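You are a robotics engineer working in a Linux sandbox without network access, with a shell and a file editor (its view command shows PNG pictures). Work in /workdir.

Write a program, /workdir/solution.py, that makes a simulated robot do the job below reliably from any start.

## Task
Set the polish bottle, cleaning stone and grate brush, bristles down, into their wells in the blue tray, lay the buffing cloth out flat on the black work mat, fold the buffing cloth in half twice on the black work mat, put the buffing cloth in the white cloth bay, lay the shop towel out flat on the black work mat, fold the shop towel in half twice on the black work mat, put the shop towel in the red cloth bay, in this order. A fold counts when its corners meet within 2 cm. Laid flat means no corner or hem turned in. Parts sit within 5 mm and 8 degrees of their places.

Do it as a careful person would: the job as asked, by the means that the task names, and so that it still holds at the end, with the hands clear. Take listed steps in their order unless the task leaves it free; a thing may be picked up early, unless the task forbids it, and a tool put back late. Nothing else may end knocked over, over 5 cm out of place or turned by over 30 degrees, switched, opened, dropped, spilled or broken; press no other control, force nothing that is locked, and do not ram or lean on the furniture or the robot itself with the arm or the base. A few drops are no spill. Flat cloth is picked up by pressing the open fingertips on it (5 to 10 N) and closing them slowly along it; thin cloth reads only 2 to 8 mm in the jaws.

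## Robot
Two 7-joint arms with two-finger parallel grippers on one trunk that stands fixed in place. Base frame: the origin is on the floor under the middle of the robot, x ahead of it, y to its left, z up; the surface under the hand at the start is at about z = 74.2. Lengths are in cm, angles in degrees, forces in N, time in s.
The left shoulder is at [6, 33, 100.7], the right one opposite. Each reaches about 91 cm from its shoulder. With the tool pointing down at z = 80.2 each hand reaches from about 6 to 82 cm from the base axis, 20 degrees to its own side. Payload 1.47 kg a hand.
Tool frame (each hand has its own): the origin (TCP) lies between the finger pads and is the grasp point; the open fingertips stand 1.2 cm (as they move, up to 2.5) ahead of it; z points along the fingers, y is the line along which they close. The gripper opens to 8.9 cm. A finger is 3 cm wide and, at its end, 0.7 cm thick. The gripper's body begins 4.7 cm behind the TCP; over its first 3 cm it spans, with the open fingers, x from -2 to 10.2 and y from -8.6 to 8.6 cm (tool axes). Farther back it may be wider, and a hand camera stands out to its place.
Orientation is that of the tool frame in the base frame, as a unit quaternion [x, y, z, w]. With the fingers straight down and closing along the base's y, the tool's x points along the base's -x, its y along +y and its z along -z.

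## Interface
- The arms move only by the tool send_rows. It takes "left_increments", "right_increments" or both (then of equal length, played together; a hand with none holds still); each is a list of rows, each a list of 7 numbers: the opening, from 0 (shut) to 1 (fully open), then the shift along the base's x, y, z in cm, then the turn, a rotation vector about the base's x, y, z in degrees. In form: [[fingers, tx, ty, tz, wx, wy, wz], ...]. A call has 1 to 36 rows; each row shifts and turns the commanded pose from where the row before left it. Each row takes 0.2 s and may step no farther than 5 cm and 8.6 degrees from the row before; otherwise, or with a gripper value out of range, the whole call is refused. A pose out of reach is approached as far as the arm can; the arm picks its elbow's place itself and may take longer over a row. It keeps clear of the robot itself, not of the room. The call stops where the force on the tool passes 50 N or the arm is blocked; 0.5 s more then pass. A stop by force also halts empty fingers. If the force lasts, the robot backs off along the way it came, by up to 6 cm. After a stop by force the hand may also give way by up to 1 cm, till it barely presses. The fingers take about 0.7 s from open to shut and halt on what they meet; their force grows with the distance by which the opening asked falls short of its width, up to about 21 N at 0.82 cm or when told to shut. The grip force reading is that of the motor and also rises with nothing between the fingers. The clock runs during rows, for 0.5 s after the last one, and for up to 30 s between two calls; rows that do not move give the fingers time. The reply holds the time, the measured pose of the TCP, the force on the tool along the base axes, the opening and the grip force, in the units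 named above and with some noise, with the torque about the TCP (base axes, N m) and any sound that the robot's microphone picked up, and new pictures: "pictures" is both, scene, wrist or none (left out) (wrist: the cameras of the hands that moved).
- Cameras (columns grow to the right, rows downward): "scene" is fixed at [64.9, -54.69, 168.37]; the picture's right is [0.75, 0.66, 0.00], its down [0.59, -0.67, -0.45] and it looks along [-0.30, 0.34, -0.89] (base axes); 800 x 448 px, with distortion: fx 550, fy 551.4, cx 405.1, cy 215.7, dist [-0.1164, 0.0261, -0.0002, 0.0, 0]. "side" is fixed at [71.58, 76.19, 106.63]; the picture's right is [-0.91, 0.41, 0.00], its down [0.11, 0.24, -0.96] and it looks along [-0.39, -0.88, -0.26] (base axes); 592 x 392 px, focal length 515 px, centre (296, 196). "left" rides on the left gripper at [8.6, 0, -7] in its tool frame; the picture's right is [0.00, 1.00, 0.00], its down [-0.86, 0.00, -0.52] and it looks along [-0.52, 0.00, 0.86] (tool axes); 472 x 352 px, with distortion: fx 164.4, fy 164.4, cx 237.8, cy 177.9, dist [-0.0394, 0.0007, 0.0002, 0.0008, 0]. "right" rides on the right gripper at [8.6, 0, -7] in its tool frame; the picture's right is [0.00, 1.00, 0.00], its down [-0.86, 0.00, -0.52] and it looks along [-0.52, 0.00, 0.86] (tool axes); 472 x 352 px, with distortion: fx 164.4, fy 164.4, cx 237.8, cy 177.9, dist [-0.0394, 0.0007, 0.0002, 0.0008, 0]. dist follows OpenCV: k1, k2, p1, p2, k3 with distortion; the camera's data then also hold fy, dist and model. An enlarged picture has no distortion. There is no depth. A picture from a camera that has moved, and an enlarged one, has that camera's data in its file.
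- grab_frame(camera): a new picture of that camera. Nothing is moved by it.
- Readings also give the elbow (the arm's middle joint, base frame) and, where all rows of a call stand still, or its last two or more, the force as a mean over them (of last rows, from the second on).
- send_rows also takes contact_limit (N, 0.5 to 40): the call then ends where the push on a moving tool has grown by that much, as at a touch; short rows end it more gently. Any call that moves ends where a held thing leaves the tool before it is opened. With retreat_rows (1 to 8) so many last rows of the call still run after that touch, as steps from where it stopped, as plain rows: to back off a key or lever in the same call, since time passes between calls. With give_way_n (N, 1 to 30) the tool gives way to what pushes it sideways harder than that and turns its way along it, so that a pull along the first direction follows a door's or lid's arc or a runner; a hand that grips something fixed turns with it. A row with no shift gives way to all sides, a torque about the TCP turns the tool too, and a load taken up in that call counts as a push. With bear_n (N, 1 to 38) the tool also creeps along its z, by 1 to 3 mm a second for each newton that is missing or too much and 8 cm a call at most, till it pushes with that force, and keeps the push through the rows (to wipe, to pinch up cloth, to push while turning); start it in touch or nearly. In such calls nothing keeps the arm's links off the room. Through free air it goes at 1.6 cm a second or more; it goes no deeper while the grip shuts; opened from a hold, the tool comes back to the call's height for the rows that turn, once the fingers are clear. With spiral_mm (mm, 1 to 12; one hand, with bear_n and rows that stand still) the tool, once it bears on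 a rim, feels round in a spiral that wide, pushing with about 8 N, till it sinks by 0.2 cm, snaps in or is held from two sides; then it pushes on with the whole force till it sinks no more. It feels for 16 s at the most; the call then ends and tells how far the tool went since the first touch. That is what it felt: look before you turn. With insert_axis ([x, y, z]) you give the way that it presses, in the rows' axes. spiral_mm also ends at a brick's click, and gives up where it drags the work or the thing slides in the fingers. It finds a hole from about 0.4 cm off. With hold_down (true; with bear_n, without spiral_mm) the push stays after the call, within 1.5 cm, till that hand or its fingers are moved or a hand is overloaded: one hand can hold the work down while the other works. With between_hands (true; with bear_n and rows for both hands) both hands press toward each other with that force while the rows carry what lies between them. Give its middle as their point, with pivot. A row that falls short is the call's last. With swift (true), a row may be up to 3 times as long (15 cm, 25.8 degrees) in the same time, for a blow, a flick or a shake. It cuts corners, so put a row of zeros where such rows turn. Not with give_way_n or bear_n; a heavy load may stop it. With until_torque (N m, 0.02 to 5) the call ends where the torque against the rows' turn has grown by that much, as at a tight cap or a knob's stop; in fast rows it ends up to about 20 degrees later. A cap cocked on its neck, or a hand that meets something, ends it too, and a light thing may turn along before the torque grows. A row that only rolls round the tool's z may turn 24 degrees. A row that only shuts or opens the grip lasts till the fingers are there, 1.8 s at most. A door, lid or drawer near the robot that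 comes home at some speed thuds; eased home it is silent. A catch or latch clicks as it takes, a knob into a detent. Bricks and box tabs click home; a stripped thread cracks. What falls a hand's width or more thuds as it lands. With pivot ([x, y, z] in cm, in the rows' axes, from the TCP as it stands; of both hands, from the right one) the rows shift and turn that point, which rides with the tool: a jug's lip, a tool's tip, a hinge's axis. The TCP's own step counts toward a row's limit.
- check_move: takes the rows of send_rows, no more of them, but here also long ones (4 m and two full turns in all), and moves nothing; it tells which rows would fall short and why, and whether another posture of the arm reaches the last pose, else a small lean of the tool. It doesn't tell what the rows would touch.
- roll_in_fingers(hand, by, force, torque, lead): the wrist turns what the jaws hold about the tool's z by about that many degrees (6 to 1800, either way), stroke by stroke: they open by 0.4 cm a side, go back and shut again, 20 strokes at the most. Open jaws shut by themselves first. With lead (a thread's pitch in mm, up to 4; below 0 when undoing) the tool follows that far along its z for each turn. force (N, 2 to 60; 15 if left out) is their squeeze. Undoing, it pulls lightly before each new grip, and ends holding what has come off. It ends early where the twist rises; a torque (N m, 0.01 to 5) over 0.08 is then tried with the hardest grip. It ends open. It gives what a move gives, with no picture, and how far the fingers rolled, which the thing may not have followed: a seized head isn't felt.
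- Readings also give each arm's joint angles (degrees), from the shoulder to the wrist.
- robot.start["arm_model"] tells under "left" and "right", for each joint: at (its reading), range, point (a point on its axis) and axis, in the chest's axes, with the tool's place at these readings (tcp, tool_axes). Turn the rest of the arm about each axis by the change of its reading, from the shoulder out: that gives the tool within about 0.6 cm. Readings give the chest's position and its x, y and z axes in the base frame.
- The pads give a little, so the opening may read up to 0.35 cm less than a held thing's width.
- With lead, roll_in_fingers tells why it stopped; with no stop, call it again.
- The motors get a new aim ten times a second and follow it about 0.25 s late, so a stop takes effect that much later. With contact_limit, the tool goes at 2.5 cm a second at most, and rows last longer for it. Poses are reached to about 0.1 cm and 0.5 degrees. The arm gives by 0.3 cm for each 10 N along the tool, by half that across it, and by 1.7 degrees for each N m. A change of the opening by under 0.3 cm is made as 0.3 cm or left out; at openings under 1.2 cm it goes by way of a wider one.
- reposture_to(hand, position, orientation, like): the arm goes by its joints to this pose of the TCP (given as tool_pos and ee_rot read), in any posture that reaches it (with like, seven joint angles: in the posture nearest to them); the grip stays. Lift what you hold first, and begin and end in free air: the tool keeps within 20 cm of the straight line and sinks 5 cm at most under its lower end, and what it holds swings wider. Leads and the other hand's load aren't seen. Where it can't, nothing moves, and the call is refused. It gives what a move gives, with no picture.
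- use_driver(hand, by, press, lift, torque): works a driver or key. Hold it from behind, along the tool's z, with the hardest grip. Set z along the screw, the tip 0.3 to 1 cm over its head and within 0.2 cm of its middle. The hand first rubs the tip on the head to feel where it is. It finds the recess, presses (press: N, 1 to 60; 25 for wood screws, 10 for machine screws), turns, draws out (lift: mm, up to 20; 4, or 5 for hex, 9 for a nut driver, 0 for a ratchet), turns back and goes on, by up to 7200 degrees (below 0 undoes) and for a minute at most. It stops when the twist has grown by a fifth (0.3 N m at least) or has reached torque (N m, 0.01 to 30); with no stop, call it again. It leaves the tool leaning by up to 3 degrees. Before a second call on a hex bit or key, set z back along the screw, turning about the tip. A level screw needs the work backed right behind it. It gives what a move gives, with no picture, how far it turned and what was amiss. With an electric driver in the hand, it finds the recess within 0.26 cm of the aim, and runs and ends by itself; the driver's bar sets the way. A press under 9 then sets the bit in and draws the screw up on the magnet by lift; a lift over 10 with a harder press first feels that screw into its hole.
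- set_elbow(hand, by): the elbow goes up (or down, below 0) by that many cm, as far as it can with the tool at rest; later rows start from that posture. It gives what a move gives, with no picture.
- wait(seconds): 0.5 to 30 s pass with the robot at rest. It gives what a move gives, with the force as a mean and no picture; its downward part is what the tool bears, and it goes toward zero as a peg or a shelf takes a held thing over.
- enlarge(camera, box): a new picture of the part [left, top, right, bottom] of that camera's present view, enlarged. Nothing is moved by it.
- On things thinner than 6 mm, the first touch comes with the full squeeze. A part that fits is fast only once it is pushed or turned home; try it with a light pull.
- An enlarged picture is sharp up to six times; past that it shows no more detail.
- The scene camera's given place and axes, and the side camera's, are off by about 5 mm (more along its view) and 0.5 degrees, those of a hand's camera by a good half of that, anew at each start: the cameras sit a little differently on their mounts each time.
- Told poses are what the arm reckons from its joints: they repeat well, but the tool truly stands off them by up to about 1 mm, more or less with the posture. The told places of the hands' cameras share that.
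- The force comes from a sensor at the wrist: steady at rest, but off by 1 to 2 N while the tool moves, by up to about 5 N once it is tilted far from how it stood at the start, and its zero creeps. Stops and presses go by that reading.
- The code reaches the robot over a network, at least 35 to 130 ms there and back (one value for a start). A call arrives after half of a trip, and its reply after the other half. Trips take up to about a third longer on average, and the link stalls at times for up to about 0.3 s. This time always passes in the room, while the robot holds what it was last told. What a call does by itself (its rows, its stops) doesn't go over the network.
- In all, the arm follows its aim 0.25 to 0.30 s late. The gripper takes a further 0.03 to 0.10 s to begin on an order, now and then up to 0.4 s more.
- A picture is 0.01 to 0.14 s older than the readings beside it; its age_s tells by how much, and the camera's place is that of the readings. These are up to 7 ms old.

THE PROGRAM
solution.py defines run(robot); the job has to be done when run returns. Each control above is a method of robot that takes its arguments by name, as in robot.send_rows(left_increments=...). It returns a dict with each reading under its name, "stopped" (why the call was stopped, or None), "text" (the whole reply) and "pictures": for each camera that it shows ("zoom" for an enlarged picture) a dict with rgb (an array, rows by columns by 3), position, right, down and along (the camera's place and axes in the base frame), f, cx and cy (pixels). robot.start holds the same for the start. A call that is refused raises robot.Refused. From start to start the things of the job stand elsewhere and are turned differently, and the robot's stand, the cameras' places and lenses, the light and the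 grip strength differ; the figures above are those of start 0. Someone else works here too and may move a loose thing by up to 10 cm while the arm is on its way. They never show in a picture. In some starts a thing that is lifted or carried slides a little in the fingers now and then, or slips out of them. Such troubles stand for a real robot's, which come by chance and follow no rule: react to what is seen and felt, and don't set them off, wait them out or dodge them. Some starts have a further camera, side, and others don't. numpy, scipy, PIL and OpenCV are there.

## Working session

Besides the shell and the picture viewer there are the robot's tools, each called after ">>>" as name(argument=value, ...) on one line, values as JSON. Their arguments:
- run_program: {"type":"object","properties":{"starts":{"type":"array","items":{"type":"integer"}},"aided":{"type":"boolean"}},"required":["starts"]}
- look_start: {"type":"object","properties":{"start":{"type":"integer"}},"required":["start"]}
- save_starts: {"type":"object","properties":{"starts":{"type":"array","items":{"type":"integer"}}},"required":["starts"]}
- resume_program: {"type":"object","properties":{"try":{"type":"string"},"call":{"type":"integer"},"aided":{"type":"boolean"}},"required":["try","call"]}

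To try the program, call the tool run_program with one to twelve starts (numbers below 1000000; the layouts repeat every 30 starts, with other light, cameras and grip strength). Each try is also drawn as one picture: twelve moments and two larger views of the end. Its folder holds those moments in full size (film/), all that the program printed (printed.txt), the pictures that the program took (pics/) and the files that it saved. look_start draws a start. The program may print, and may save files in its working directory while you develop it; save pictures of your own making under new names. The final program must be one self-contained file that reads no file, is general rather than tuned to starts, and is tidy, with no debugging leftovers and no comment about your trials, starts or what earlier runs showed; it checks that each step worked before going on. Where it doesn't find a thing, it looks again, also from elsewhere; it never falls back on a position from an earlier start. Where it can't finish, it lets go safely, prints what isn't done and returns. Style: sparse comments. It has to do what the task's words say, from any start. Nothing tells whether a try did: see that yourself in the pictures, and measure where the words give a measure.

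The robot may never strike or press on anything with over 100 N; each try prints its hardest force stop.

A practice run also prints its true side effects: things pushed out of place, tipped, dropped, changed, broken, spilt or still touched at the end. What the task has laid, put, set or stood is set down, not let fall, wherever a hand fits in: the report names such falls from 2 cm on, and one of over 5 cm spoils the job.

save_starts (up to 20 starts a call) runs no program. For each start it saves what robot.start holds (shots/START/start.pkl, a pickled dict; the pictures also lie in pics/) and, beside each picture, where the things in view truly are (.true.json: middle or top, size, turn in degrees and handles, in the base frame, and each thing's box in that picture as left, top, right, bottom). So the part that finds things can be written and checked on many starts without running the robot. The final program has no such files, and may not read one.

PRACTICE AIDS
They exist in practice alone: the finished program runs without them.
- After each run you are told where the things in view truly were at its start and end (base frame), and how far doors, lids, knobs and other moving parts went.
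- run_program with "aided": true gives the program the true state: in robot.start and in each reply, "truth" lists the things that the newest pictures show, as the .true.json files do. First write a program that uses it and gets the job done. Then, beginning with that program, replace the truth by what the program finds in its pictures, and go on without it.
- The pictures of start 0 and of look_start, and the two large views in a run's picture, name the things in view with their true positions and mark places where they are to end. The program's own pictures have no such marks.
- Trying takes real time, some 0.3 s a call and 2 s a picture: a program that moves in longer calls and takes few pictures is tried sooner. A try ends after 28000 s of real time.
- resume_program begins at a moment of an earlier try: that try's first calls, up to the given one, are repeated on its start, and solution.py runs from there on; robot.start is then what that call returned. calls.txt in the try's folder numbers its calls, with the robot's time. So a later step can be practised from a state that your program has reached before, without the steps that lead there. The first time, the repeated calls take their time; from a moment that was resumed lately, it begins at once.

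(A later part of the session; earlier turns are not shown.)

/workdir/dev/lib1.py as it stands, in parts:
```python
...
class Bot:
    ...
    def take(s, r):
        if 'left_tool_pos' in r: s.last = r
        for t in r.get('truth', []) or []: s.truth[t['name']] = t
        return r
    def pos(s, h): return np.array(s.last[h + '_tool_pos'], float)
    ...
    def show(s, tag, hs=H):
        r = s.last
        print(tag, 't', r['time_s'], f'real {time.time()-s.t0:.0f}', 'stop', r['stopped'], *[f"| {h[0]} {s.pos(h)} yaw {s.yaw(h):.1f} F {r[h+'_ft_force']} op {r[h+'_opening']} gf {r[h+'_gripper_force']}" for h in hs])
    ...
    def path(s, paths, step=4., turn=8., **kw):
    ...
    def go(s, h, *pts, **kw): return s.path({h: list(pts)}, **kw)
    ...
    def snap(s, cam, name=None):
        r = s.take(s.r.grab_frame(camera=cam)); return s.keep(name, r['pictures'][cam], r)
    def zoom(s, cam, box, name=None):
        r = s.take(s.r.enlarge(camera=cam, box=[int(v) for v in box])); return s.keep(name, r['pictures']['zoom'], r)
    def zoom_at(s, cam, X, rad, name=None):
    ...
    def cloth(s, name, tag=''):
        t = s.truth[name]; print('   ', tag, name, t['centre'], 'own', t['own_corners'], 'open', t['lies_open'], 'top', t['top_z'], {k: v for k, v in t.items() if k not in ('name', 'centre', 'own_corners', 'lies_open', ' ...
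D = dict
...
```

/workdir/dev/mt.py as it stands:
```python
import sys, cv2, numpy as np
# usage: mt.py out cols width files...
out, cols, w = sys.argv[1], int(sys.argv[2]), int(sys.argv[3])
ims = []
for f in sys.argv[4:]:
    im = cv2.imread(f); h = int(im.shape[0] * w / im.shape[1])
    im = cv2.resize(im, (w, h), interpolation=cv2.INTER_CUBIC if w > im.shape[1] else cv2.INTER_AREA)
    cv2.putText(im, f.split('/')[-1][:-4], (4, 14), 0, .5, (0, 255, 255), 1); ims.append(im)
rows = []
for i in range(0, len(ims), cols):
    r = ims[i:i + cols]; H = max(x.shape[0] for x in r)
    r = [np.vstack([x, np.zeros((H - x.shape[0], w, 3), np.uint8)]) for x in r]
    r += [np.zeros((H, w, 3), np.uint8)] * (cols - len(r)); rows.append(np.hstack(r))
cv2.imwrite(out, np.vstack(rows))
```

```bash
cd /workdir; cat >> dev/lib1.py <<'E'
def tip(w): return 2.52 - 5.4 + np.sqrt(5.4 ** 2 - ((w - 1.9) / 2) ** 2)
def pinch(b, spots, w=4., z=74.1, force=7, n=8, high=83):
    "spots: hand -> (xy, yaw)"
    b.path({h: [D(z=max(high, b.pos(h)[2])), D(p=[*p, high], yaw=y, g=w / 8.9, lean=(0, 0)), D(z=z + tip(w) + 1.2)] for h, (p, y) in spots.items()})
    for h, (p, y) in spots.items():
        b.go(h, D(p=[*p, z + tip(w) - .6], yaw=y, lean=(0, 0), n=6), contact_limit=3); b.show('touch', [h])
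        b.go(h, D(n=3), D(g=0, n=n), D(n=2), bear_n=force); b.show('pinched', [h])
E
cat > dev/show.sh <<'E'
d=$(ls -d runs/* | tail -1); echo $d; cut -c1-${1:-330} $d/printed.txt | sed 's/the force on the tool changed by as much as was asked; the commanded pose now lies on the row.s line, as far along as the tool got/TOUCH/'; tail -1 $d/calls.txt
E
cat > dev/e4.py <<'E'
def run(robot):
    b = Bot(robot); N = 'buffing cloth'
    b.snap('scene'); b.cloth(N)
    b.path({'left': [D(p=[44, 34, 92], yaw=270)], 'right': [D(p=[44, 5, 92], yaw=-270)]}); b.show('over')
    b.snap('left'); b.snap('right')
    pinch(b, {'left': ((44, 33.3), 270), 'right': ((44.3, 11.2), -270)})
    b.zoom('left', [100, 60, 372, 260]); b.zoom('right', [100, 60, 372, 260]); b.cloth(N)
    b.path({h: [D(d=[0, 0, 5], n=3)] for h in H}); b.show('lifted')
    b.zoom('left', [100, 60, 372, 260]); b.zoom('right', [100, 60, 372, 260]); b.cloth(N)
    b.path({h: [D(d=[-4, 0, 15], n=6)] for h in H}); b.show('lifted'); b.snap('scene'); b.cloth(N)
    b.path({h: [D(d=[-4, 0, 12], n=6)] for h in H}); b.show('lifted'); b.snap('scene'); b.cloth(N)
    b.snap('left'); b.snap('right'); b.snap('side')
E
cat dev/lib1.py dev/e4.py > solution.py
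```

```text
(no output)
```

>>> resume_program(try="runs/004_start8", call=22, aided=true)

```text
start 8: the program ran to its end; ended at 79 s after 21 calls; force stops 0; side effects: buff cloth is still touched; picture: runs/007_start8/film.png
truly, at the start (base frame, cm): polish bottle middle [54.2, -4.1, 80.1], turned 105.0 degrees; cleaning stone middle [52.4, -17.3, 76.3], turned -41.0 degrees; grate brush middle [35.8, -12.0, 76.1], turned 14.0 degrees; buffing cloth middle [37.0, 22.6, 74.6], its own corners [[26.5, 36.2, 74.1], [28.3, 9.6, 74.1], [46.9, 9.1, 74.1], [46.5, 35.3, 74.1]], 62% lying open; black work mat top [45.6, -11.1, 74.2], turned -90.0 degrees; white cloth bay top [36.6, -45.3, 74.3], turned -90.0 degrees; shop towel middle [62.3, 23.3, 74.9], its own corners [[54.3, 36.2, 74.1], [50.6, 10.3, 74.2], [72.7, 11.2, 74.1], [72.6, 36.9, 74.1]], 61% lying open; red cloth bay top [54.6, -45.3, 74.3], turned -90.0 degrees; care kit tray middle [45.6, -42.1, 75.5], turned -90.0 degrees
truly, at the end (base frame, cm): polish bottle middle [32.7, -32.6, 80.3], turned 105.0 degrees; cleaning stone middle [41.6, -32.6, 76.5], turned -89.0 degrees; grate brush middle [54.8, -32.6, 76.4], turned 90.0 degrees; buffing cloth middle [36.3, 23.0, 95.8], its own corners [[37.0, 37.9, 82.4], [35.1, 10.2, 81.9], [36.7, 8.8, 104.3], [36.5, 35.4, 104.9]], 10% lying open; black work mat top [45.6, -11.1, 74.2], turned -90.0 degrees; white cloth bay top [36.6, -45.3, 74.3], turned -90.0 degrees; shop towel middle [62.3, 23.3, 74.9], its own corners [[54.3, 36.2, 74.1], [50.6, 10.3, 74.2], [72.7, 11.2, 74.1], [72.6, 36.9, 74.1]], 61% lying open; red cloth bay top [54.6, -45.3, 74.3], turned -90.0 degrees
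     buffing cloth [37.0, 22.6, 74.6] own [[26.5, 36.2, 74.1], [28.3, 9.6, 74.1], [46.9, 9.1, 74.1], [46.5, 35.3, 74.1]] open 0.62 top 76.9 {}
over t 53.5 real 5 stop None | l [44.03 34.08 92.05] yaw 269.9 F [0.2, 0.6, 0.6] op 8.89 gf 0.0 | r [43.97  5.08 91.95] yaw -269.9 F [0.4, 0.0, -0.4] op 3.93 gf 0.0
touch t 57.1 real 11 stop stopped in row 6 (left hand): the force on the tool changed by as much as was asked; the commanded pose now lies on the row's line, as far along as the tool got | l [44.02 33.24 76.55] yaw 270.0 F [-0.2, 0.2, 0.7] op 4.0 gf 0.2
pinched t 65.5 real 38 stop None | l [44.12 33.27 76.56] yaw 270.0 F [-1.0, 0.1, 6.9] op 0.23 gf 3.5
touch t 67.3 real 44 stop stopped in row 6 (right hand): the force on the tool changed by as much as was asked; the commanded pose now lies on the row's line, as far along as the tool got | r [44.32 11.2  76.54] yaw -269.8 F [0.5, 0.0, 0.6] op 3.93 gf 0.1
pinched t 73.7 real 63 stop None | r [44.37 11.34 76.6 ] yaw -269.8 F [-0.2, 0.4, 7.5] op 0.21 gf 22.1
     buffing cloth [37.6, 22.7, 74.7] own [[26.5, 36.2, 74.1], [28.3, 9.6, 74.1], [45.6, 9.0, 74.0], [45.4, 35.1, 74.1]] open 0.62 top 76.9 {}
lifted t 75.1 real 68 stop None | l [44.14 33.29 81.6 ] yaw 270.0 F [0.3, 0.4, -0.2] op 0.23 gf 2.4 | r [44.3  11.19 81.14] yaw -269.8 F [0.3, -0.2, -0.3] op 0.21 gf 22.2
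     buffing cloth [38.3, 22.7, 75.6] own [[26.5, 36.2, 74.1], [28.3, 9.6, 74.1], [44.7, 8.9, 77.4], [44.5, 35.3, 77.9]] open 0.6 top 80.5 {}
lifted t 77.0 real 75 stop None | l [40.11 33.26 96.61] yaw 270.0 F [-0.1, 0.6, -0.2] op 0.23 gf 2.8 | r [40.29 11.22 96.21] yaw -269.8 F [0.3, 0.0, -0.3] op 0.21 gf 21.7
     buffing cloth [39.1, 22.9, 84.2] own [[33.2, 37.4, 74.1], [32.5, 10.3, 74.1], [40.7, 8.9, 92.4], [40.5, 35.3, 92.9]] open 0.28 top 95.5 {}
lifted t 78.8 real 83 stop None | l [ 36.08  33.32 108.58] yaw 270.0 F [0.3, 0.1, -0.4] op 0.23 gf 2.7 | r [ 36.26  11.2  108.09] yaw -269.8 F [0.5, 0.0, -0.5] op 0.21 gf 22.1
     buffing cloth [36.0, 23.0, 95.8] own [[36.2, 38.0, 82.4], [34.8, 10.2, 81.8], [36.7, 8.9, 104.3], [36.5, 35.4, 104.9]] open 0.1 top 107.4 {}
```

```bash
cd /workdir; bash dev/show.sh; d=$(ls -d runs/* | tail -1); ls $d/pics/*.png
```

```text
runs/007_start8
     buffing cloth [37.0, 22.6, 74.6] own [[26.5, 36.2, 74.1], [28.3, 9.6, 74.1], [46.9, 9.1, 74.1], [46.5, 35.3, 74.1]] open 0.62 top 76.9 {}
over t 53.5 real 5 stop None | l [44.03 34.08 92.05] yaw 269.9 F [0.2, 0.6, 0.6] op 8.89 gf 0.0 | r [43.97  5.08 91.95] yaw -269.9 F [0.4, 0.0, -0.4] op 3.93 gf 0.0
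touch t 57.1 real 11 stop stopped in row 6 (left hand): TOUCH | l [44.02 33.24 76.55] yaw 270.0 F [-0.2, 0.2, 0.7] op 4.0 gf 0.2
pinched t 65.5 real 38 stop None | l [44.12 33.27 76.56] yaw 270.0 F [-1.0, 0.1, 6.9] op 0.23 gf 3.5
touch t 67.3 real 44 stop stopped in row 6 (right hand): TOUCH | r [44.32 11.2  76.54] yaw -269.8 F [0.5, 0.0, 0.6] op 3.93 gf 0.1
pinched t 73.7 real 63 stop None | r [44.37 11.34 76.6 ] yaw -269.8 F [-0.2, 0.4, 7.5] op 0.21 gf 22.1
     buffing cloth [37.6, 22.7, 74.7] own [[26.5, 36.2, 74.1], [28.3, 9.6, 74.1], [45.6, 9.0, 74.0], [45.4, 35.1, 74.1]] open 0.62 top 76.9 {}
lifted t 75.1 real 68 stop None | l [44.14 33.29 81.6 ] yaw 270.0 F [0.3, 0.4, -0.2] op 0.23 gf 2.4 | r [44.3  11.19 81.14] yaw -269.8 F [0.3, -0.2, -0.3] op 0.21 gf 22.2
     buffing cloth [38.3, 22.7, 75.6] own [[26.5, 36.2, 74.1], [28.3, 9.6, 74.1], [44.7, 8.9, 77.4], [44.5, 35.3, 77.9]] open 0.6 top 80.5 {}
lifted t 77.0 real 75 stop None | l [40.11 33.26 96.61] yaw 270.0 F [-0.1, 0.6, -0.2] op 0.23 gf 2.8 | r [40.29 11.22 96.21] yaw -269.8 F [0.3, 0.0, -0.3] op 0.21 gf 21.7
     buffing cloth [39.1, 22.9, 84.2] own [[33.2, 37.4, 74.1], [32.5, 10.3, 74.1], [40.7, 8.9, 92.4], [40.5, 35.3, 92.9]] open 0.28 top 95.5 {}
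lifted t 78.8 real 83 stop None | l [ 36.08  33.32 108.58] yaw 270.0 F [0.3, 0.1, -0.4] op 0.23 gf 2.7 | r [ 36.26  11.2  108.09] yaw -269.8 F [0.5, 0.0, -0.5] op 0.21 gf 22.1
     buffing cloth [36.0, 23.0, 95.8] own [[36.2, 38.0, 82.4], [34.8, 10.2, 81.8], [36.7, 8.9, 104.3], [36.5, 35.4, 104.9]] open 0.1 top 107.4 {}
43 79.0 s grab_frame
runs/007_start8/pics/029_right.png
runs/007_start8/pics/030_scene.png
runs/007_start8/pics/033_left.png
runs/007_start8/pics/034_right.png
runs/007_start8/pics/042_zoom.png
runs/007_start8/pics/043_zoom.png
runs/007_start8/pics/045_zoom.png
runs/007_start8/pics/046_zoom.png
runs/007_start8/pics/048_scene.png
runs/007_start8/pics/050_scene.png
runs/007_start8/pics/051_left.png
runs/007_start8/pics/052_right.png
runs/007_start8/pics/053_side.png
```

```bash
cd /workdir; P=runs/007_start8/pics; python3 dev/mt.py view/m.png 3 520 $P/033_left.png $P/042_zoom.png $P/043_zoom.png $P/045_zoom.png $P/046_zoom.png $P/048_scene.png $P/050_scene.png $P/051_left.png $P/053_side.png
```

```text
(no output)
```

View /workdir/view/m.png

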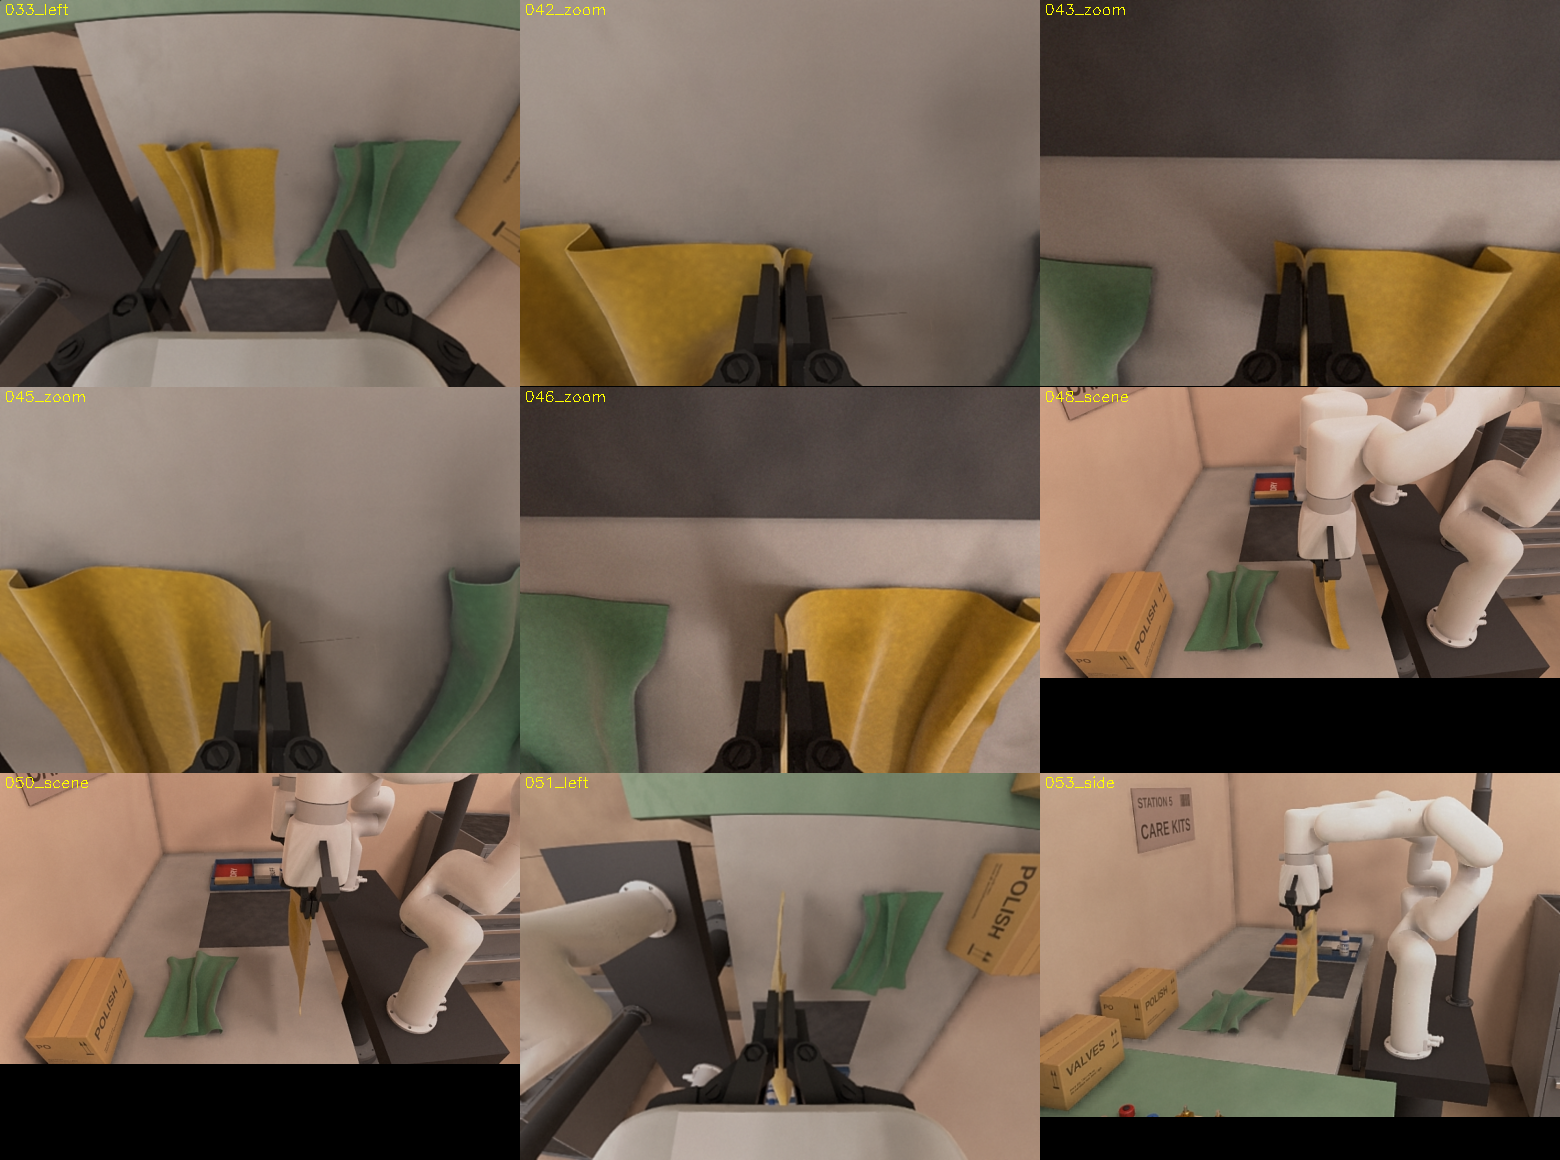

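```bash
cd /workdir; cat > dev/e5.py <<'E'
def both(b, pts, half, cy, **kw):
    return b.path({h: [D(p=[q[0], cy + s * half, q[1]], yaw=s * 270, lean=(0, 0), **(q[2] if len(q) > 2 else {})) for q in pts] for h, s in zip(H, (1, -1))}, **kw)
def run(robot):
    b = Bot(robot); N = 'buffing cloth'
    cy = -11.1
    b.path({h: [D(g=0, n=2)] for h in H}); b.show('shut')
    both(b, [(31.6, 103)], 11.4, cy, step=3); b.show('carried'); b.snap('scene'); b.cloth(N)
    both(b, [(32, 100.5), (38, 94), (48, 83.5), (53.5, 78), (55, 77)], 11.4, cy, step=2); b.show('laid'); b.snap('scene'); b.cloth(N)
    b.zoom('left', [100, 60, 372, 260])
    both(b, [(57, 77, D(g=.5, n=4))], 11.4, cy, step=2); b.show('opened'); b.zoom('left', [100, 60, 372, 260]); b.cloth(N)
    both(b, [(57, 82), (45, 100)], 11.4, cy); b.show('away'); b.snap('left'); b.snap('right'); b.cloth(N)
E
cat dev/lib1.py dev/e5.py > solution.py
```

```text
(no output)
```

>>> resume_program(try="runs/007_start8", call=43, aided=true)

```text
start 8: the program ran to its end; ended at 92 s after 11 calls; force stops 0; side effects: none; picture: runs/008_start8/film.png
truly, at the start (base frame, cm): polish bottle middle [54.2, -4.1, 80.1], turned 105.0 degrees; cleaning stone middle [52.4, -17.3, 76.3], turned -41.0 degrees; grate brush middle [35.8, -12.0, 76.1], turned 14.0 degrees; buffing cloth middle [37.0, 22.6, 74.6], its own corners [[26.5, 36.2, 74.1], [28.3, 9.6, 74.1], [46.9, 9.1, 74.1], [46.5, 35.3, 74.1]], 62% lying open; black work mat top [45.6, -11.1, 74.2], turned -90.0 degrees; white cloth bay top [36.6, -45.3, 74.3], turned -90.0 degrees; shop towel middle [62.3, 23.3, 74.9], its own corners [[54.3, 36.2, 74.1], [50.6, 10.3, 74.2], [72.7, 11.2, 74.1], [72.6, 36.9, 74.1]], 61% lying open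; red cloth bay top [54.6, -45.3, 74.3], turned -90.0 degrees; care kit tray middle [45.6, -42.1, 75.5], turned -90.0 degrees
truly, at the end (base frame, cm): polish bottle middle [32.7, -32.6, 80.3], turned 105.0 degrees; cleaning stone middle [41.6, -32.6, 76.5], turned -89.0 degrees; grate brush middle [54.8, -32.6, 76.4], turned 90.0 degrees; buffing cloth middle [45.2, -10.7, 74.4], its own corners [[31.7, 4.1, 74.3], [31.2, -23.8, 74.3], [54.0, -24.8, 74.3], [54.0, 2.3, 74.3]], 88% lying open; black work mat top [45.6, -11.1, 74.2], turned -90.0 degrees; white cloth bay top [36.6, -45.3, 74.3], turned -90.0 degrees; shop towel middle [62.3, 23.3, 74.9], its own corners [[54.3, 36.2, 74.1], [50.6, 10.3, 74.2], [72.7, 11.2, 74.1], [72.6, 36.9, 74.1]], 61% lying open; red cloth bay top [54.6, -45.3, 74.3], turned -90.0 degrees; care kit tray middle [45.6, -42.1, 75.5], turned -90.0 degrees
shut t 80.0 real 2 stop None | l [ 36.08  33.29 108.53] yaw 270.0 F [0.1, 0.0, -0.4] op 0.23 gf 2.2 | r [ 36.28  11.18 108.14] yaw -269.9 F [0.5, 0.1, -0.3] op 0.21 gf 22.2
carried t 83.0 real 8 stop None | l [ 31.71   0.25 103.02] yaw 270.0 F [0.1, 0.4, -0.3] op 0.23 gf 3.2 | r [ 31.54 -22.5  102.93] yaw -269.8 F [0.2, 0.3, -0.5] op 0.21 gf 21.9
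     buffing cloth [31.5, -10.6, 90.6] own [[31.5, 4.0, 76.8], [30.3, -23.6, 76.7], [32.1, -24.9, 99.2], [32.0, 2.3, 99.4]] open 0.08 top 101.9 {}
laid t 87.7 real 19 stop None | l [54.97  0.34 77.14] yaw 270.0 F [0.0, 1.1, 2.3] op 0.36 gf 6.0 | r [ 55.04 -22.48  77.05] yaw -270.3 F [0.0, 0.4, 0.8] op 0.21 gf 22.3
     buffing cloth [45.2, -10.7, 74.4] own [[31.7, 4.1, 74.3], [31.2, -23.8, 74.3], [54.0, -25.0, 74.2], [54.0, 2.3, 74.3]] open 0.85 top 76.0 {}
opened t 89.2 real 23 stop None | l [56.96  0.23 76.8 ] yaw 270.0 F [0.1, 0.5, -0.1] op 4.39 gf 0.2 | r [ 57.06 -22.53  76.97] yaw -269.8 F [0.5, 0.1, -0.3] op 4.45 gf 0.1
     buffing cloth [45.2, -10.7, 74.4] own [[31.7, 4.1, 74.3], [31.2, -23.8, 74.3], [54.0, -24.8, 74.3], [54.0, 2.3, 74.3]] open 0.88 top 75.6 {}
away t 91.5 real 26 stop None | l [ 44.97   0.41 100.1 ] yaw 270.0 F [0.0, 0.3, 0.7] op 4.39 gf 0.0 | r [ 44.91 -22.46 100.  ] yaw -270.2 F [0.2, -0.2, -0.3] op 4.45 gf 0.0
     buffing cloth [45.2, -10.7, 74.4] own [[31.7, 4.1, 74.3], [31.2, -23.8, 74.3], [54.0, -24.8, 74.3], [54.0, 2.3, 74.3]] open 0.88 top 75.6 {}
```

```bash
cd /workdir; d=$(ls -d runs/* | tail -1); tail -1 $d/calls.txt; python3 dev/mt.py view/m.png 3 520 $(ls $d/pics/*.png | tail -6)
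```

```text
54 91.6 s grab_frame
```

View /workdir/view/m.png

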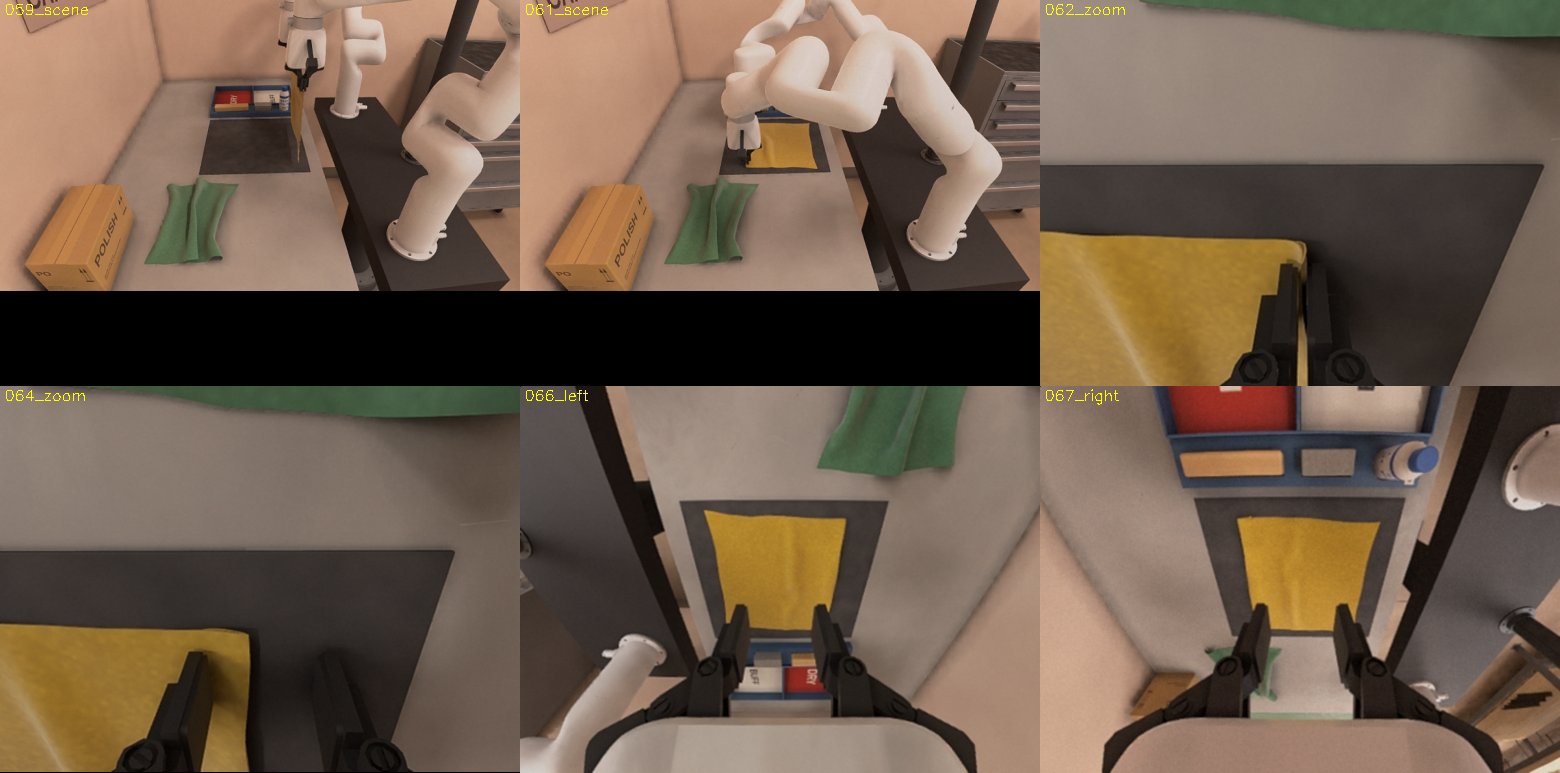

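```bash
cd /workdir; cat >> dev/lib1.py <<'E'
def both(b, pts, half, cy, **kw):
    return b.path({h: [D(p=[q[0], cy + s * half, q[1]], yaw=s * 270, lean=(0, 0), **(q[2] if len(q) > 2 else {})) for q in pts] for h, s in zip(H, (1, -1))}, **kw)
ZB = [100, 60, 372, 260]
E
cat > dev/e5.py <<'E'
def run(robot):
    b = Bot(robot); N = 'buffing cloth'
    cy = -11.1
    both(b, [(31.6, 103)], 11.4, cy, step=3); b.show('carried'); b.snap('scene'); b.cloth(N)
    both(b, [(32, 100.5), (38, 94), (48, 84), (54.5, 79)], 11.4, cy, step=2); b.show('laid'); b.zoom('left', ZB); b.cloth(N)
    both(b, [(53.3, 77.2, D(n=3)), (53.3, 76.7, D(n=2))], 11.4, cy, step=2); b.show('landed'); b.zoom('left', ZB); b.cloth(N)
    both(b, [(57, 76.65, D(g=.45, n=6))], 11.4, cy, step=2); b.show('opened'); b.zoom('left', ZB); b.cloth(N)
    both(b, [(57, 82), (45, 95)], 11.4, cy); b.show('away'); b.snap('left'); b.snap('right'); b.cloth(N)
    c = np.array(b.truth[N]['own_corners'])[:, :2]
    L = (c[0] + c[3]) / 2; R = (c[1] + c[2]) / 2; u = (L - R) / np.linalg.norm(L - R)
    pinch(b, {'left': (L - 2.2 * u, 270), 'right': (R + 2.2 * u, -270)}, z=74.3, n=4)
    b.zoom('left', ZB); b.cloth(N)
    b.path({h: [D(d=[0, 0, 14], n=7)] for h in H}); b.show('lifted'); b.snap('scene'); b.cloth(N)
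    b.path({h: [D(d=[-7, 0, 0], n=4), D(d=[0, 0, -1.5], n=2), D(d=[11, 0, -10.5], n=8), D(d=[2.5, 0, -1.3], n=3)] for h in H}); b.show('laid'); b.zoom('left', ZB); b.cloth(N)
    b.path({h: [D(d=[2, 0, 0], g=.45, n=4), D(d=[0, 0, 5])] for h in H}); b.zoom('left', ZB); b.cloth(N)
    both(b, [(45, 95)], 11.4, cy); b.show('away'); b.snap('left'); b.cloth(N)
E
cat dev/lib1.py dev/e5.py > solution.py
```

```text
(no output)
```

>>> resume_program(try="runs/007_start8", call=43, aided=true)

```text
start 8: the program ran to its end; ended at 124 s after 25 calls; force stops 0; side effects: none; picture: runs/009_start8/film.png
truly, at the start (base frame, cm): polish bottle middle [54.2, -4.1, 80.1], turned 105.0 degrees; cleaning stone middle [52.4, -17.3, 76.3], turned -41.0 degrees; grate brush middle [35.8, -12.0, 76.1], turned 14.0 degrees; buffing cloth middle [37.0, 22.6, 74.6], its own corners [[26.5, 36.2, 74.1], [28.3, 9.6, 74.1], [46.9, 9.1, 74.1], [46.5, 35.3, 74.1]], 62% lying open; black work mat top [45.6, -11.1, 74.2], turned -90.0 degrees; white cloth bay top [36.6, -45.3, 74.3], turned -90.0 degrees; shop towel middle [62.3, 23.3, 74.9], its own corners [[54.3, 36.2, 74.1], [50.6, 10.3, 74.2], [72.7, 11.2, 74.1], [72.6, 36.9, 74.1]], 61% lying open; red cloth bay top [54.6, -45.3, 74.3], turned -90.0 degrees; care kit tray middle [45.6, -42.1, 75.5], turned -90.0 degrees
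truly, at the end (base frame, cm): polish bottle middle [32.7, -32.6, 80.3], turned 105.0 degrees; cleaning stone middle [41.6, -32.6, 76.5], turned -89.0 degrees; grate brush middle [54.8, -32.6, 76.4], turned 90.0 degrees; buffing cloth middle [46.9, -10.4, 74.4], its own corners [[41.4, 5.2, 74.3], [40.3, -22.8, 74.4], [41.4, -25.4, 74.4], [39.2, 2.0, 74.3]], 53% lying open; black work mat top [45.6, -11.1, 74.2], turned -90.0 degrees; white cloth bay top [36.6, -45.3, 74.3], turned -90.0 degrees; shop towel middle [62.3, 23.3, 74.9], its own corners [[54.3, 36.2, 74.1], [50.6, 10.3, 74.2], [72.7, 11.2, 74.1], [72.6, 36.9, 74.1]], 61% lying open; red cloth bay top [54.6, -45.3, 74.3], turned -90.0 degrees; care kit tray middle [45.6, -42.1, 75.5], turned -90.0 degrees
.4] own [[33.4, 5.3, 74.3], [31.5, -22.5, 74.3], [58.5, -24.6, 74.3], [58.1, 2.6, 74.3]] open 0.92 top 76.1 {}
away t 92.0 real 41 stop stopped in row 3 (right hand): the held thing left the tool; the commanded pose is now the measured one | l [56.48  0.55 82.49] yaw 270.3 F [0.1, 0.4, -0.3] op 3.95 gf 0.0 | r [ 56.4  -22.62  82.36] yaw -270.4 F [0.4, -0.1, -0.2] op 4.11 gf 0.1
     buffing cloth [46.4, -10.0, 74.4] own [[33.6, 5.4, 74.3], [31.5, -22.4, 74.3], [58.8, -24.5, 74.3], [58.3, 2.7, 74.3]] open 0.92 top 76.4 {}
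touch t 95.7 real 47 stop stopped in row 6 (left hand): the force on the tool changed by as much as was asked; the commanded pose now lies on the row's line, as far along as the tool got | l [45.9   1.87 76.76] yaw 269.8 F [0.4, 0.5, 0.9] op 3.95 gf 0.0
pinched t 103.7 real 67 stop None | l [45.94  1.76 76.78] yaw 270.2 F [-0.3, 0.2, 6.8] op 0.23 gf 9.0
touch t 105.5 real 72 stop stopped in row 6 (right hand): the force on the tool changed by as much as was asked; the commanded pose now lies on the row's line, as far along as the tool got | r [ 45.21 -21.21  76.74] yaw -269.8 F [0.3, -0.2, 1.5] op 3.93 gf 0.2
pinched t 113.5 real 95 stop None | r [ 45.24 -21.12  76.8 ] yaw -270.0 F [-1.4, -0.1, 7.7] op 0.47 gf 7.3
     buffing cloth [46.5, -10.1, 74.5] own [[35.0, 5.5, 74.3], [33.3, -22.5, 74.4], [57.5, -25.1, 74.3], [58.1, 2.6, 74.3]] open 0.86 top 75.6 {}
lifted t 115.5 real 102 stop None | l [45.95  1.77 90.79] yaw 270.3 F [0.5, 0.0, -0.2] op 0.21 gf 8.4 | r [ 45.16 -21.25  90.54] yaw -270.1 F [0.2, 0.5, 0.3] op 0.21 gf 21.7
     buffing cloth [45.5, -10.2, 82.6] own [[44.0, 5.1, 77.3], [42.7, -22.5, 76.5], [44.0, -25.2, 77.5], [45.7, 2.3, 74.9]] open 0.15 top 89.5 {}
laid t 119.6 real 114 stop None | l [52.46  1.78 77.51] yaw 270.2 F [0.1, -0.6, -0.6] op 0.23 gf 9.2 | r [ 51.67 -21.11  77.48] yaw -269.8 F [-2.8, 0.8, 6.3] op 0.21 gf 21.9
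     buffing cloth [46.8, -10.3, 74.5] own [[41.3, 5.2, 74.3], [40.3, -22.8, 74.3], [41.3, -25.4, 74.3], [39.2, 2.0, 74.3]] open 0.49 top 76.3 {}
     buffing cloth [46.9, -10.4, 74.4] own [[41.4, 5.2, 74.3], [40.3, -22.8, 74.4], [41.4, -25.4, 74.4], [39.2, 2.0, 74.3]] open 0.53 top 76.6 {}
away t 123.7 real 121 stop None | l [45.16  0.37 95.  ] yaw 270.1 F [0.2, 0.4, -0.2] op 3.95 gf 0.1 | r [ 44.92 -22.49  94.99] yaw -270.3 F [0.5, 0.1, 0.0] op 4.03 gf 0.2
     buffing cloth [46.9, -10.4, 74.4] own [[41.4, 5.2, 74.3], [40.3, -22.8, 74.4], [41.4, -25.4, 74.4], [39.2, 2.0, 74.3]] open 0.53 top 76.7 {}
```

```bash
cd /workdir; d=$(ls -d runs/* | tail -1); bash dev/show.sh | head -12;  tail -1 $d/calls.txt; python3 dev/mt.py view/m.png 4 400 $(ls $d/pics/*.png | tail -11)
```

```text
runs/009_start8
carried t 82.0 real 9 stop None | l [ 31.68   0.21 103.04] yaw 270.2 F [-0.2, 0.2, -0.6] op 0.23 gf 2.2 | r [ 31.59 -22.52 102.92] yaw -269.8 F [0.5, 0.2, -0.5] op 0.21 gf 22.2
     buffing cloth [31.5, -10.6, 90.6] own [[31.7, 3.9, 76.8], [30.3, -23.7, 76.7], [32.1, -24.9, 99.2], [32.0, 2.2, 99.3]] open 0.09 top 101.9 {}
laid t 86.7 real 23 stop None | l [54.52  0.37 79.03] yaw 270.0 F [-0.1, 0.3, 0.1] op 0.23 gf 2.5 | r [ 54.52 -22.5   79.04] yaw -270.3 F [0.3, 0.1, -0.2] op 0.21 gf 22.1
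     buffing cloth [45.1, -10.6, 74.8] own [[31.8, 4.2, 74.3], [30.9, -23.7, 74.3], [54.9, -24.9, 75.3], [54.8, 2.4, 75.3]] open 0.85 top 77.9 {}
landed t 88.3 real 29 stop None | l [53.16  0.15 76.88] yaw 269.9 F [-1.7, 0.0, 4.7] op 0.29 gf 3.9 | r [ 53.42 -22.42  77.06] yaw -269.9 F [0.6, -0.6, 6.5] op 0.21 gf 21.5
     buffing cloth [45.0, -10.5, 74.4] own [[31.5, 4.1, 74.3], [31.1, -23.7, 74.3], [54.7, -24.8, 74.3], [54.4, 2.2, 74.4]] open 0.83 top 76.7 {}
opened t 90.7 real 38 stop None | l [56.89  0.31 76.7 ] yaw 269.6 F [-3.7, -0.7, 5.9] op 4.08 gf 2.5 | r [ 56.71 -22.42  76.69] yaw -269.6 F [-6.3, -0.8, 10.5] op 4.0 gf 3.1
     buffing cloth [46.4, -10.0, 74.4] own [[33.4, 5.3, 74.3], [31.5, -22.5, 74.3], [58.5, -24.6, 74.3], [58.1, 2.6, 74.3]] open 0.92 top 76.1 {}
away t 92.0 real 41 stop stopped in row 3 (right hand): the held thing left the tool; the commanded pose is now the measured one | l [56.48  0.55 82.49] yaw 270.3 F [0.1, 0.4, -0.3] op 3.95 gf 0.0 | r [ 56.4  -22.62  82.36] yaw -270.4 F [0.4, -0.1, -0.2] op 4.11 gf 0.1
     buffing cloth [46.4, -10.0, 74.4] own [[33.6, 5.4, 74.3], [31.5, -22.4, 74.3], [58.8, -24.5, 74.3], [58.3, 2.7, 74.3]] open 0.92 top 76.4 {}
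touch t 95.7 real 47 stop stopped in row 6 (left hand): TOUCH | l [45.9   1.87 76.76] yaw 269.8 F [0.4, 0.5, 0.9] op 3.95 gf 0.0
68 123.7 s grab_frame
```

View /workdir/view/m.png

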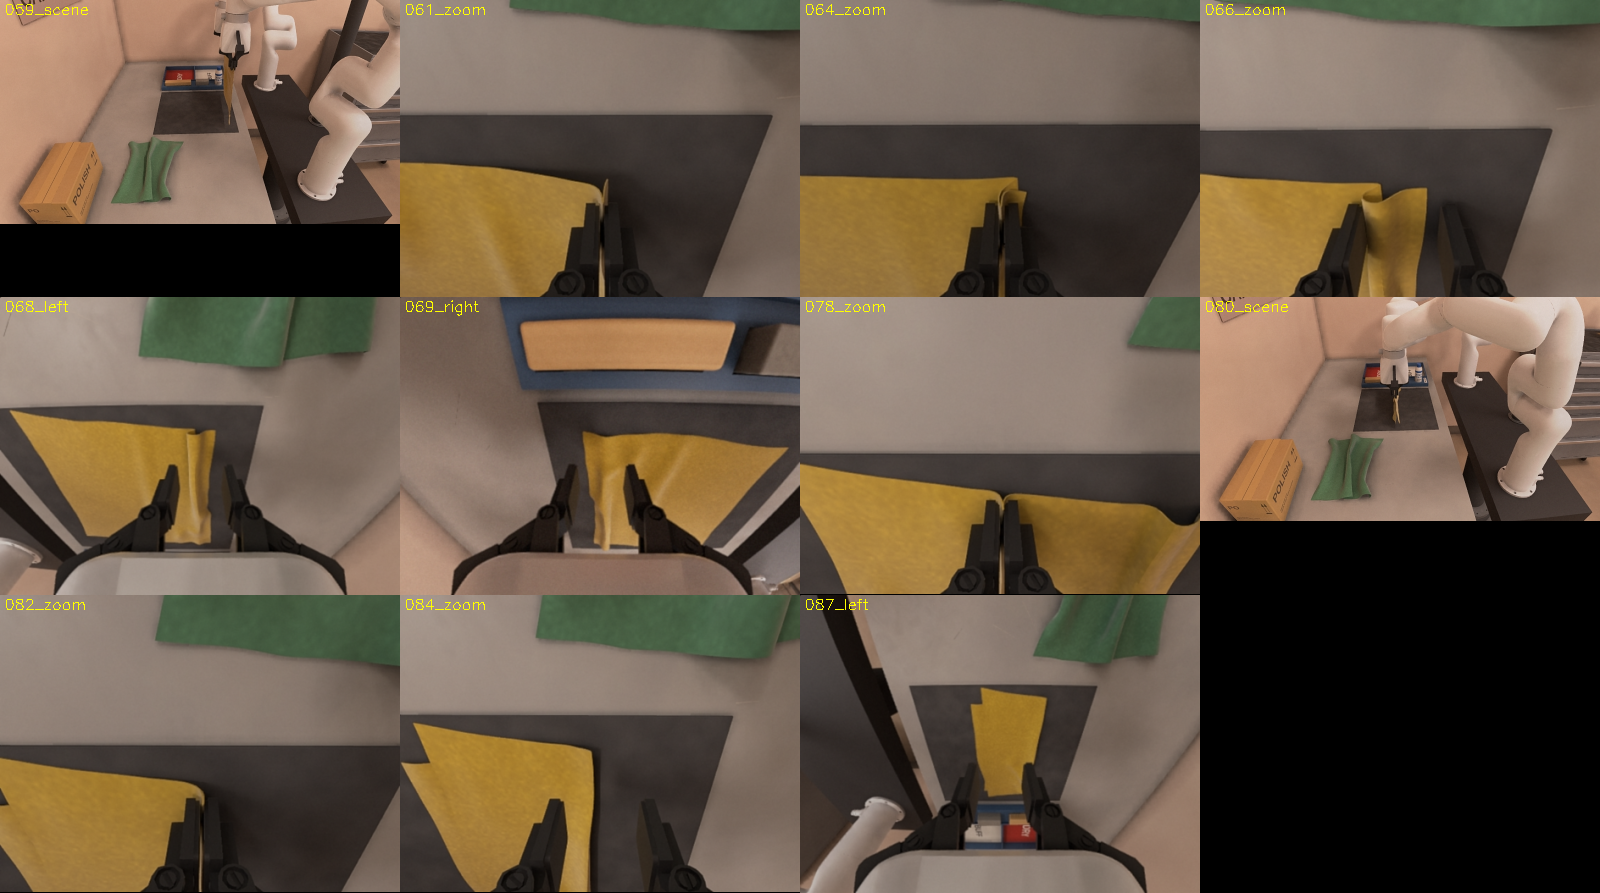

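```bash
cd /workdir; cat > dev/e6.py <<'E'
def run(robot):
    b = Bot(robot); N = 'buffing cloth'
    cy = -5
    for half in (11.05, 11.5, 11.8, 12.1, 12.4, 11.8, 10.5):
        both(b, [(40, 106), (40, 106, D(n=5))], half, cy, step=3); b.show(f'half {half}'); b.snap('scene'); b.cloth(N)
    both(b, [(40, 106), (40, 106, D(n=5))], 11.8, cy, step=3); b.show(f'half {half}'); b.snap('scene'); b.cloth(N)
    b.zoom_at('side', [40, cy, 93], 25); b.zoom_at('scene', [40, cy, 93], 25)
    b.take(robot.wait(seconds=4)); b.snap('scene'); b.cloth(N)
E
cat dev/lib1.py dev/e6.py > solution.py
```

```text
(no output)
```

>>> resume_program(try="runs/007_start8", call=43, aided=true)

```text
start 8: the program ran to its end; ended at 100 s after 21 calls; force stops 0; side effects: buff cloth is still touched; picture: runs/010_start8/film.png
truly, at the start (base frame, cm): polish bottle middle [54.2, -4.1, 80.1], turned 105.0 degrees; cleaning stone middle [52.4, -17.3, 76.3], turned -41.0 degrees; grate brush middle [35.8, -12.0, 76.1], turned 14.0 degrees; buffing cloth middle [37.0, 22.6, 74.6], its own corners [[26.5, 36.2, 74.1], [28.3, 9.6, 74.1], [46.9, 9.1, 74.1], [46.5, 35.3, 74.1]], 62% lying open; black work mat top [45.6, -11.1, 74.2], turned -90.0 degrees; white cloth bay top [36.6, -45.3, 74.3], turned -90.0 degrees; shop towel middle [62.3, 23.3, 74.9], its own corners [[54.3, 36.2, 74.1], [50.6, 10.3, 74.2], [72.7, 11.2, 74.1], [72.6, 36.9, 74.1]], 61% lying open; red cloth bay top [54.6, -45.3, 74.3], turned -90.0 degrees; care kit tray middle [45.6, -42.1, 75.5], turned -90.0 degrees
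truly, at the end (base frame, cm): polish bottle middle [32.7, -32.6, 80.3], turned 105.0 degrees; cleaning stone middle [41.6, -32.6, 76.5], turned -89.0 degrees; grate brush middle [54.8, -32.6, 76.4], turned 90.0 degrees; buffing cloth middle [40.0, -5.3, 93.3], its own corners [[39.9, 9.1, 79.4], [38.6, -18.5, 79.8], [40.8, -19.1, 102.3], [40.6, 7.5, 102.2]], 10% lying open; black work mat top [45.6, -11.1, 74.2], turned -90.0 degrees; white cloth bay top [36.6, -45.3, 74.3], turned -90.0 degrees; shop towel middle [62.3, 23.3, 74.9], its own corners [[54.3, 36.2, 74.1], [50.6, 10.3, 74.2], [72.7, 11.2, 74.1], [72.6, 36.9, 74.1]], 61% lying open; red cloth bay top [54.6, -45.3, 74.3], turned -90.0 degrees; care kit tray middle [45.6, -42.1, 75.5], turned -90.0 degrees
-18.4, 102.2], [40.3, 8.1, 102.3]] open 0.1 top 104.8 {}
half 11.5 t 84.4 real 13 stop None | l [ 40.01   6.5  105.96] yaw 270.0 F [0.2, -0.1, -0.2] op 0.23 gf 2.6 | r [ 40.06 -16.51 106.02] yaw -269.8 F [0.4, 0.6, -0.2] op 0.21 gf 22.2
     buffing cloth [40.0, -4.6, 93.7] own [[40.1, 9.8, 79.7], [39.1, -17.7, 79.8], [40.8, -18.9, 102.4], [40.3, 8.5, 102.3]] open 0.09 top 104.9 {}
half 11.8 t 86.3 real 17 stop None | l [ 39.98   6.66 106.08] yaw 269.8 F [0.1, -2.8, 0.0] op 0.23 gf 3.1 | r [ 39.9  -16.61 106.07] yaw -269.8 F [0.4, 3.0, -0.3] op 0.21 gf 21.5
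     buffing cloth [40.0, -4.6, 93.8] own [[40.1, 9.9, 79.9], [39.0, -17.6, 79.8], [40.8, -18.9, 102.4], [40.4, 8.7, 102.4]] open 0.07 top 104.9 {}
half 12.1 t 88.2 real 23 stop None | l [ 40.03   7.14 106.06] yaw 270.0 F [-0.1, -3.8, -0.1] op 0.23 gf 3.0 | r [ 40.   -17.13 105.95] yaw -270.2 F [0.3, 4.1, -0.3] op 0.21 gf 21.8
     buffing cloth [40.0, -5.1, 93.7] own [[40.2, 9.3, 79.7], [39.1, -18.1, 79.7], [40.9, -19.4, 102.3], [40.6, 8.3, 102.3]] open 0.07 top 104.8 {}
half 12.4 t 90.0 real 28 stop None | l [ 39.97   7.34 105.94] yaw 270.0 F [0.0, -3.5, -0.1] op 0.23 gf 2.4 | r [ 40.03 -17.41 106.04] yaw -270.0 F [0.2, 3.9, -0.4] op 0.21 gf 21.9
     buffing cloth [40.0, -5.5, 93.6] own [[40.1, 8.8, 79.6], [39.1, -18.6, 79.8], [40.9, -19.7, 102.4], [40.5, 8.0, 102.2]] open 0.07 top 104.9 {}
half 11.8 t 91.8 real 32 stop None | l [ 40.06   7.04 105.96] yaw 270.0 F [0.0, 0.1, -0.3] op 0.23 gf 2.6 | r [ 40.02 -16.96 105.92] yaw -270.1 F [0.3, -0.1, -0.3] op 0.21 gf 22.4
     buffing cloth [40.0, -5.3, 93.4] own [[40.2, 9.2, 79.4], [38.6, -18.4, 79.7], [40.6, -19.3, 102.1], [40.6, 7.8, 102.2]] open 0.09 top 104.8 {}
half 10.5 t 93.7 real 37 stop None | l [ 39.92   5.43 106.04] yaw 270.0 F [0.3, 0.3, -0.5] op 0.23 gf 3.1 | r [ 39.99 -15.5  106.01] yaw -270.0 F [0.3, -0.1, -0.3] op 0.21 gf 21.7
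     buffing cloth [39.9, -5.2, 93.0] own [[39.5, 9.3, 79.8], [37.9, -17.9, 80.0], [40.4, -17.8, 102.1], [40.5, 6.2, 102.3]] open 0.14 top 104.9 {}
half 10.5 t 95.6 real 41 stop None | l [ 40.02   6.83 105.96] yaw 270.0 F [0.0, -0.1, -0.1] op 0.23 gf 3.1 | r [ 40.05 -16.8  106.01] yaw -270.0 F [0.5, -0.2, -0.4] op 0.21 gf 21.9
     buffing cloth [39.9, -5.3, 93.3] own [[39.7, 9.1, 79.4], [38.6, -18.5, 79.8], [40.8, -19.1, 102.3], [40.6, 7.5, 102.2]] open 0.1 top 104.9 {}
     buffing cloth [40.0, -5.3, 93.3] own [[39.9, 9.1, 79.4], [38.6, -18.5, 79.8], [40.8, -19.1, 102.3], [40.6, 7.5, 102.2]] open 0.1 top 104.9 {}
```

```bash
cd /workdir; d=$(ls -d runs/* | tail -1); bash dev/show.sh | head -8;  tail -1 $d/calls.txt; python3 dev/mt.py view/m.png 2 700 $(ls $d/pics/*zoom.png | tail -2)
```

```text
runs/010_start8
half 11.05 t 82.6 real 8 stop None | l [ 39.99   6.05 105.96] yaw 270.0 F [0.2, 0.2, 0.2] op 0.23 gf 2.5 | r [ 39.96 -15.99 105.93] yaw -270.4 F [0.3, 0.0, -0.3] op 0.21 gf 21.7
     buffing cloth [39.9, -4.4, 93.4] own [[40.4, 10.3, 79.7], [38.7, -17.4, 79.7], [40.4, -18.4, 102.2], [40.3, 8.1, 102.3]] open 0.1 top 104.8 {}
half 11.5 t 84.4 real 13 stop None | l [ 40.01   6.5  105.96] yaw 270.0 F [0.2, -0.1, -0.2] op 0.23 gf 2.6 | r [ 40.06 -16.51 106.02] yaw -269.8 F [0.4, 0.6, -0.2] op 0.21 gf 22.2
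     buffing cloth [40.0, -4.6, 93.7] own [[40.1, 9.8, 79.7], [39.1, -17.7, 79.8], [40.8, -18.9, 102.4], [40.3, 8.5, 102.3]] open 0.09 top 104.9 {}
half 11.8 t 86.3 real 17 stop None | l [ 39.98   6.66 106.08] yaw 269.8 F [0.1, -2.8, 0.0] op 0.23 gf 3.1 | r [ 39.9  -16.61 106.07] yaw -269.8 F [0.4, 3.0, -0.3] op 0.21 gf 21.5
     buffing cloth [40.0, -4.6, 93.8] own [[40.1, 9.9, 79.9], [39.0, -17.6, 79.8], [40.8, -18.9, 102.4], [40.4, 8.7, 102.4]] open 0.07 top 104.9 {}
half 12.1 t 88.2 real 23 stop None | l [ 40.03   7.14 106.06] yaw 270.0 F [-0.1, -3.8, -0.1] op 0.23 gf 3.0 | r [ 40.   -17.13 105.95] yaw -270.2 F [0.3, 4.1, -0.3] op 0.21 gf 21.8
64 100.3 s grab_frame
```

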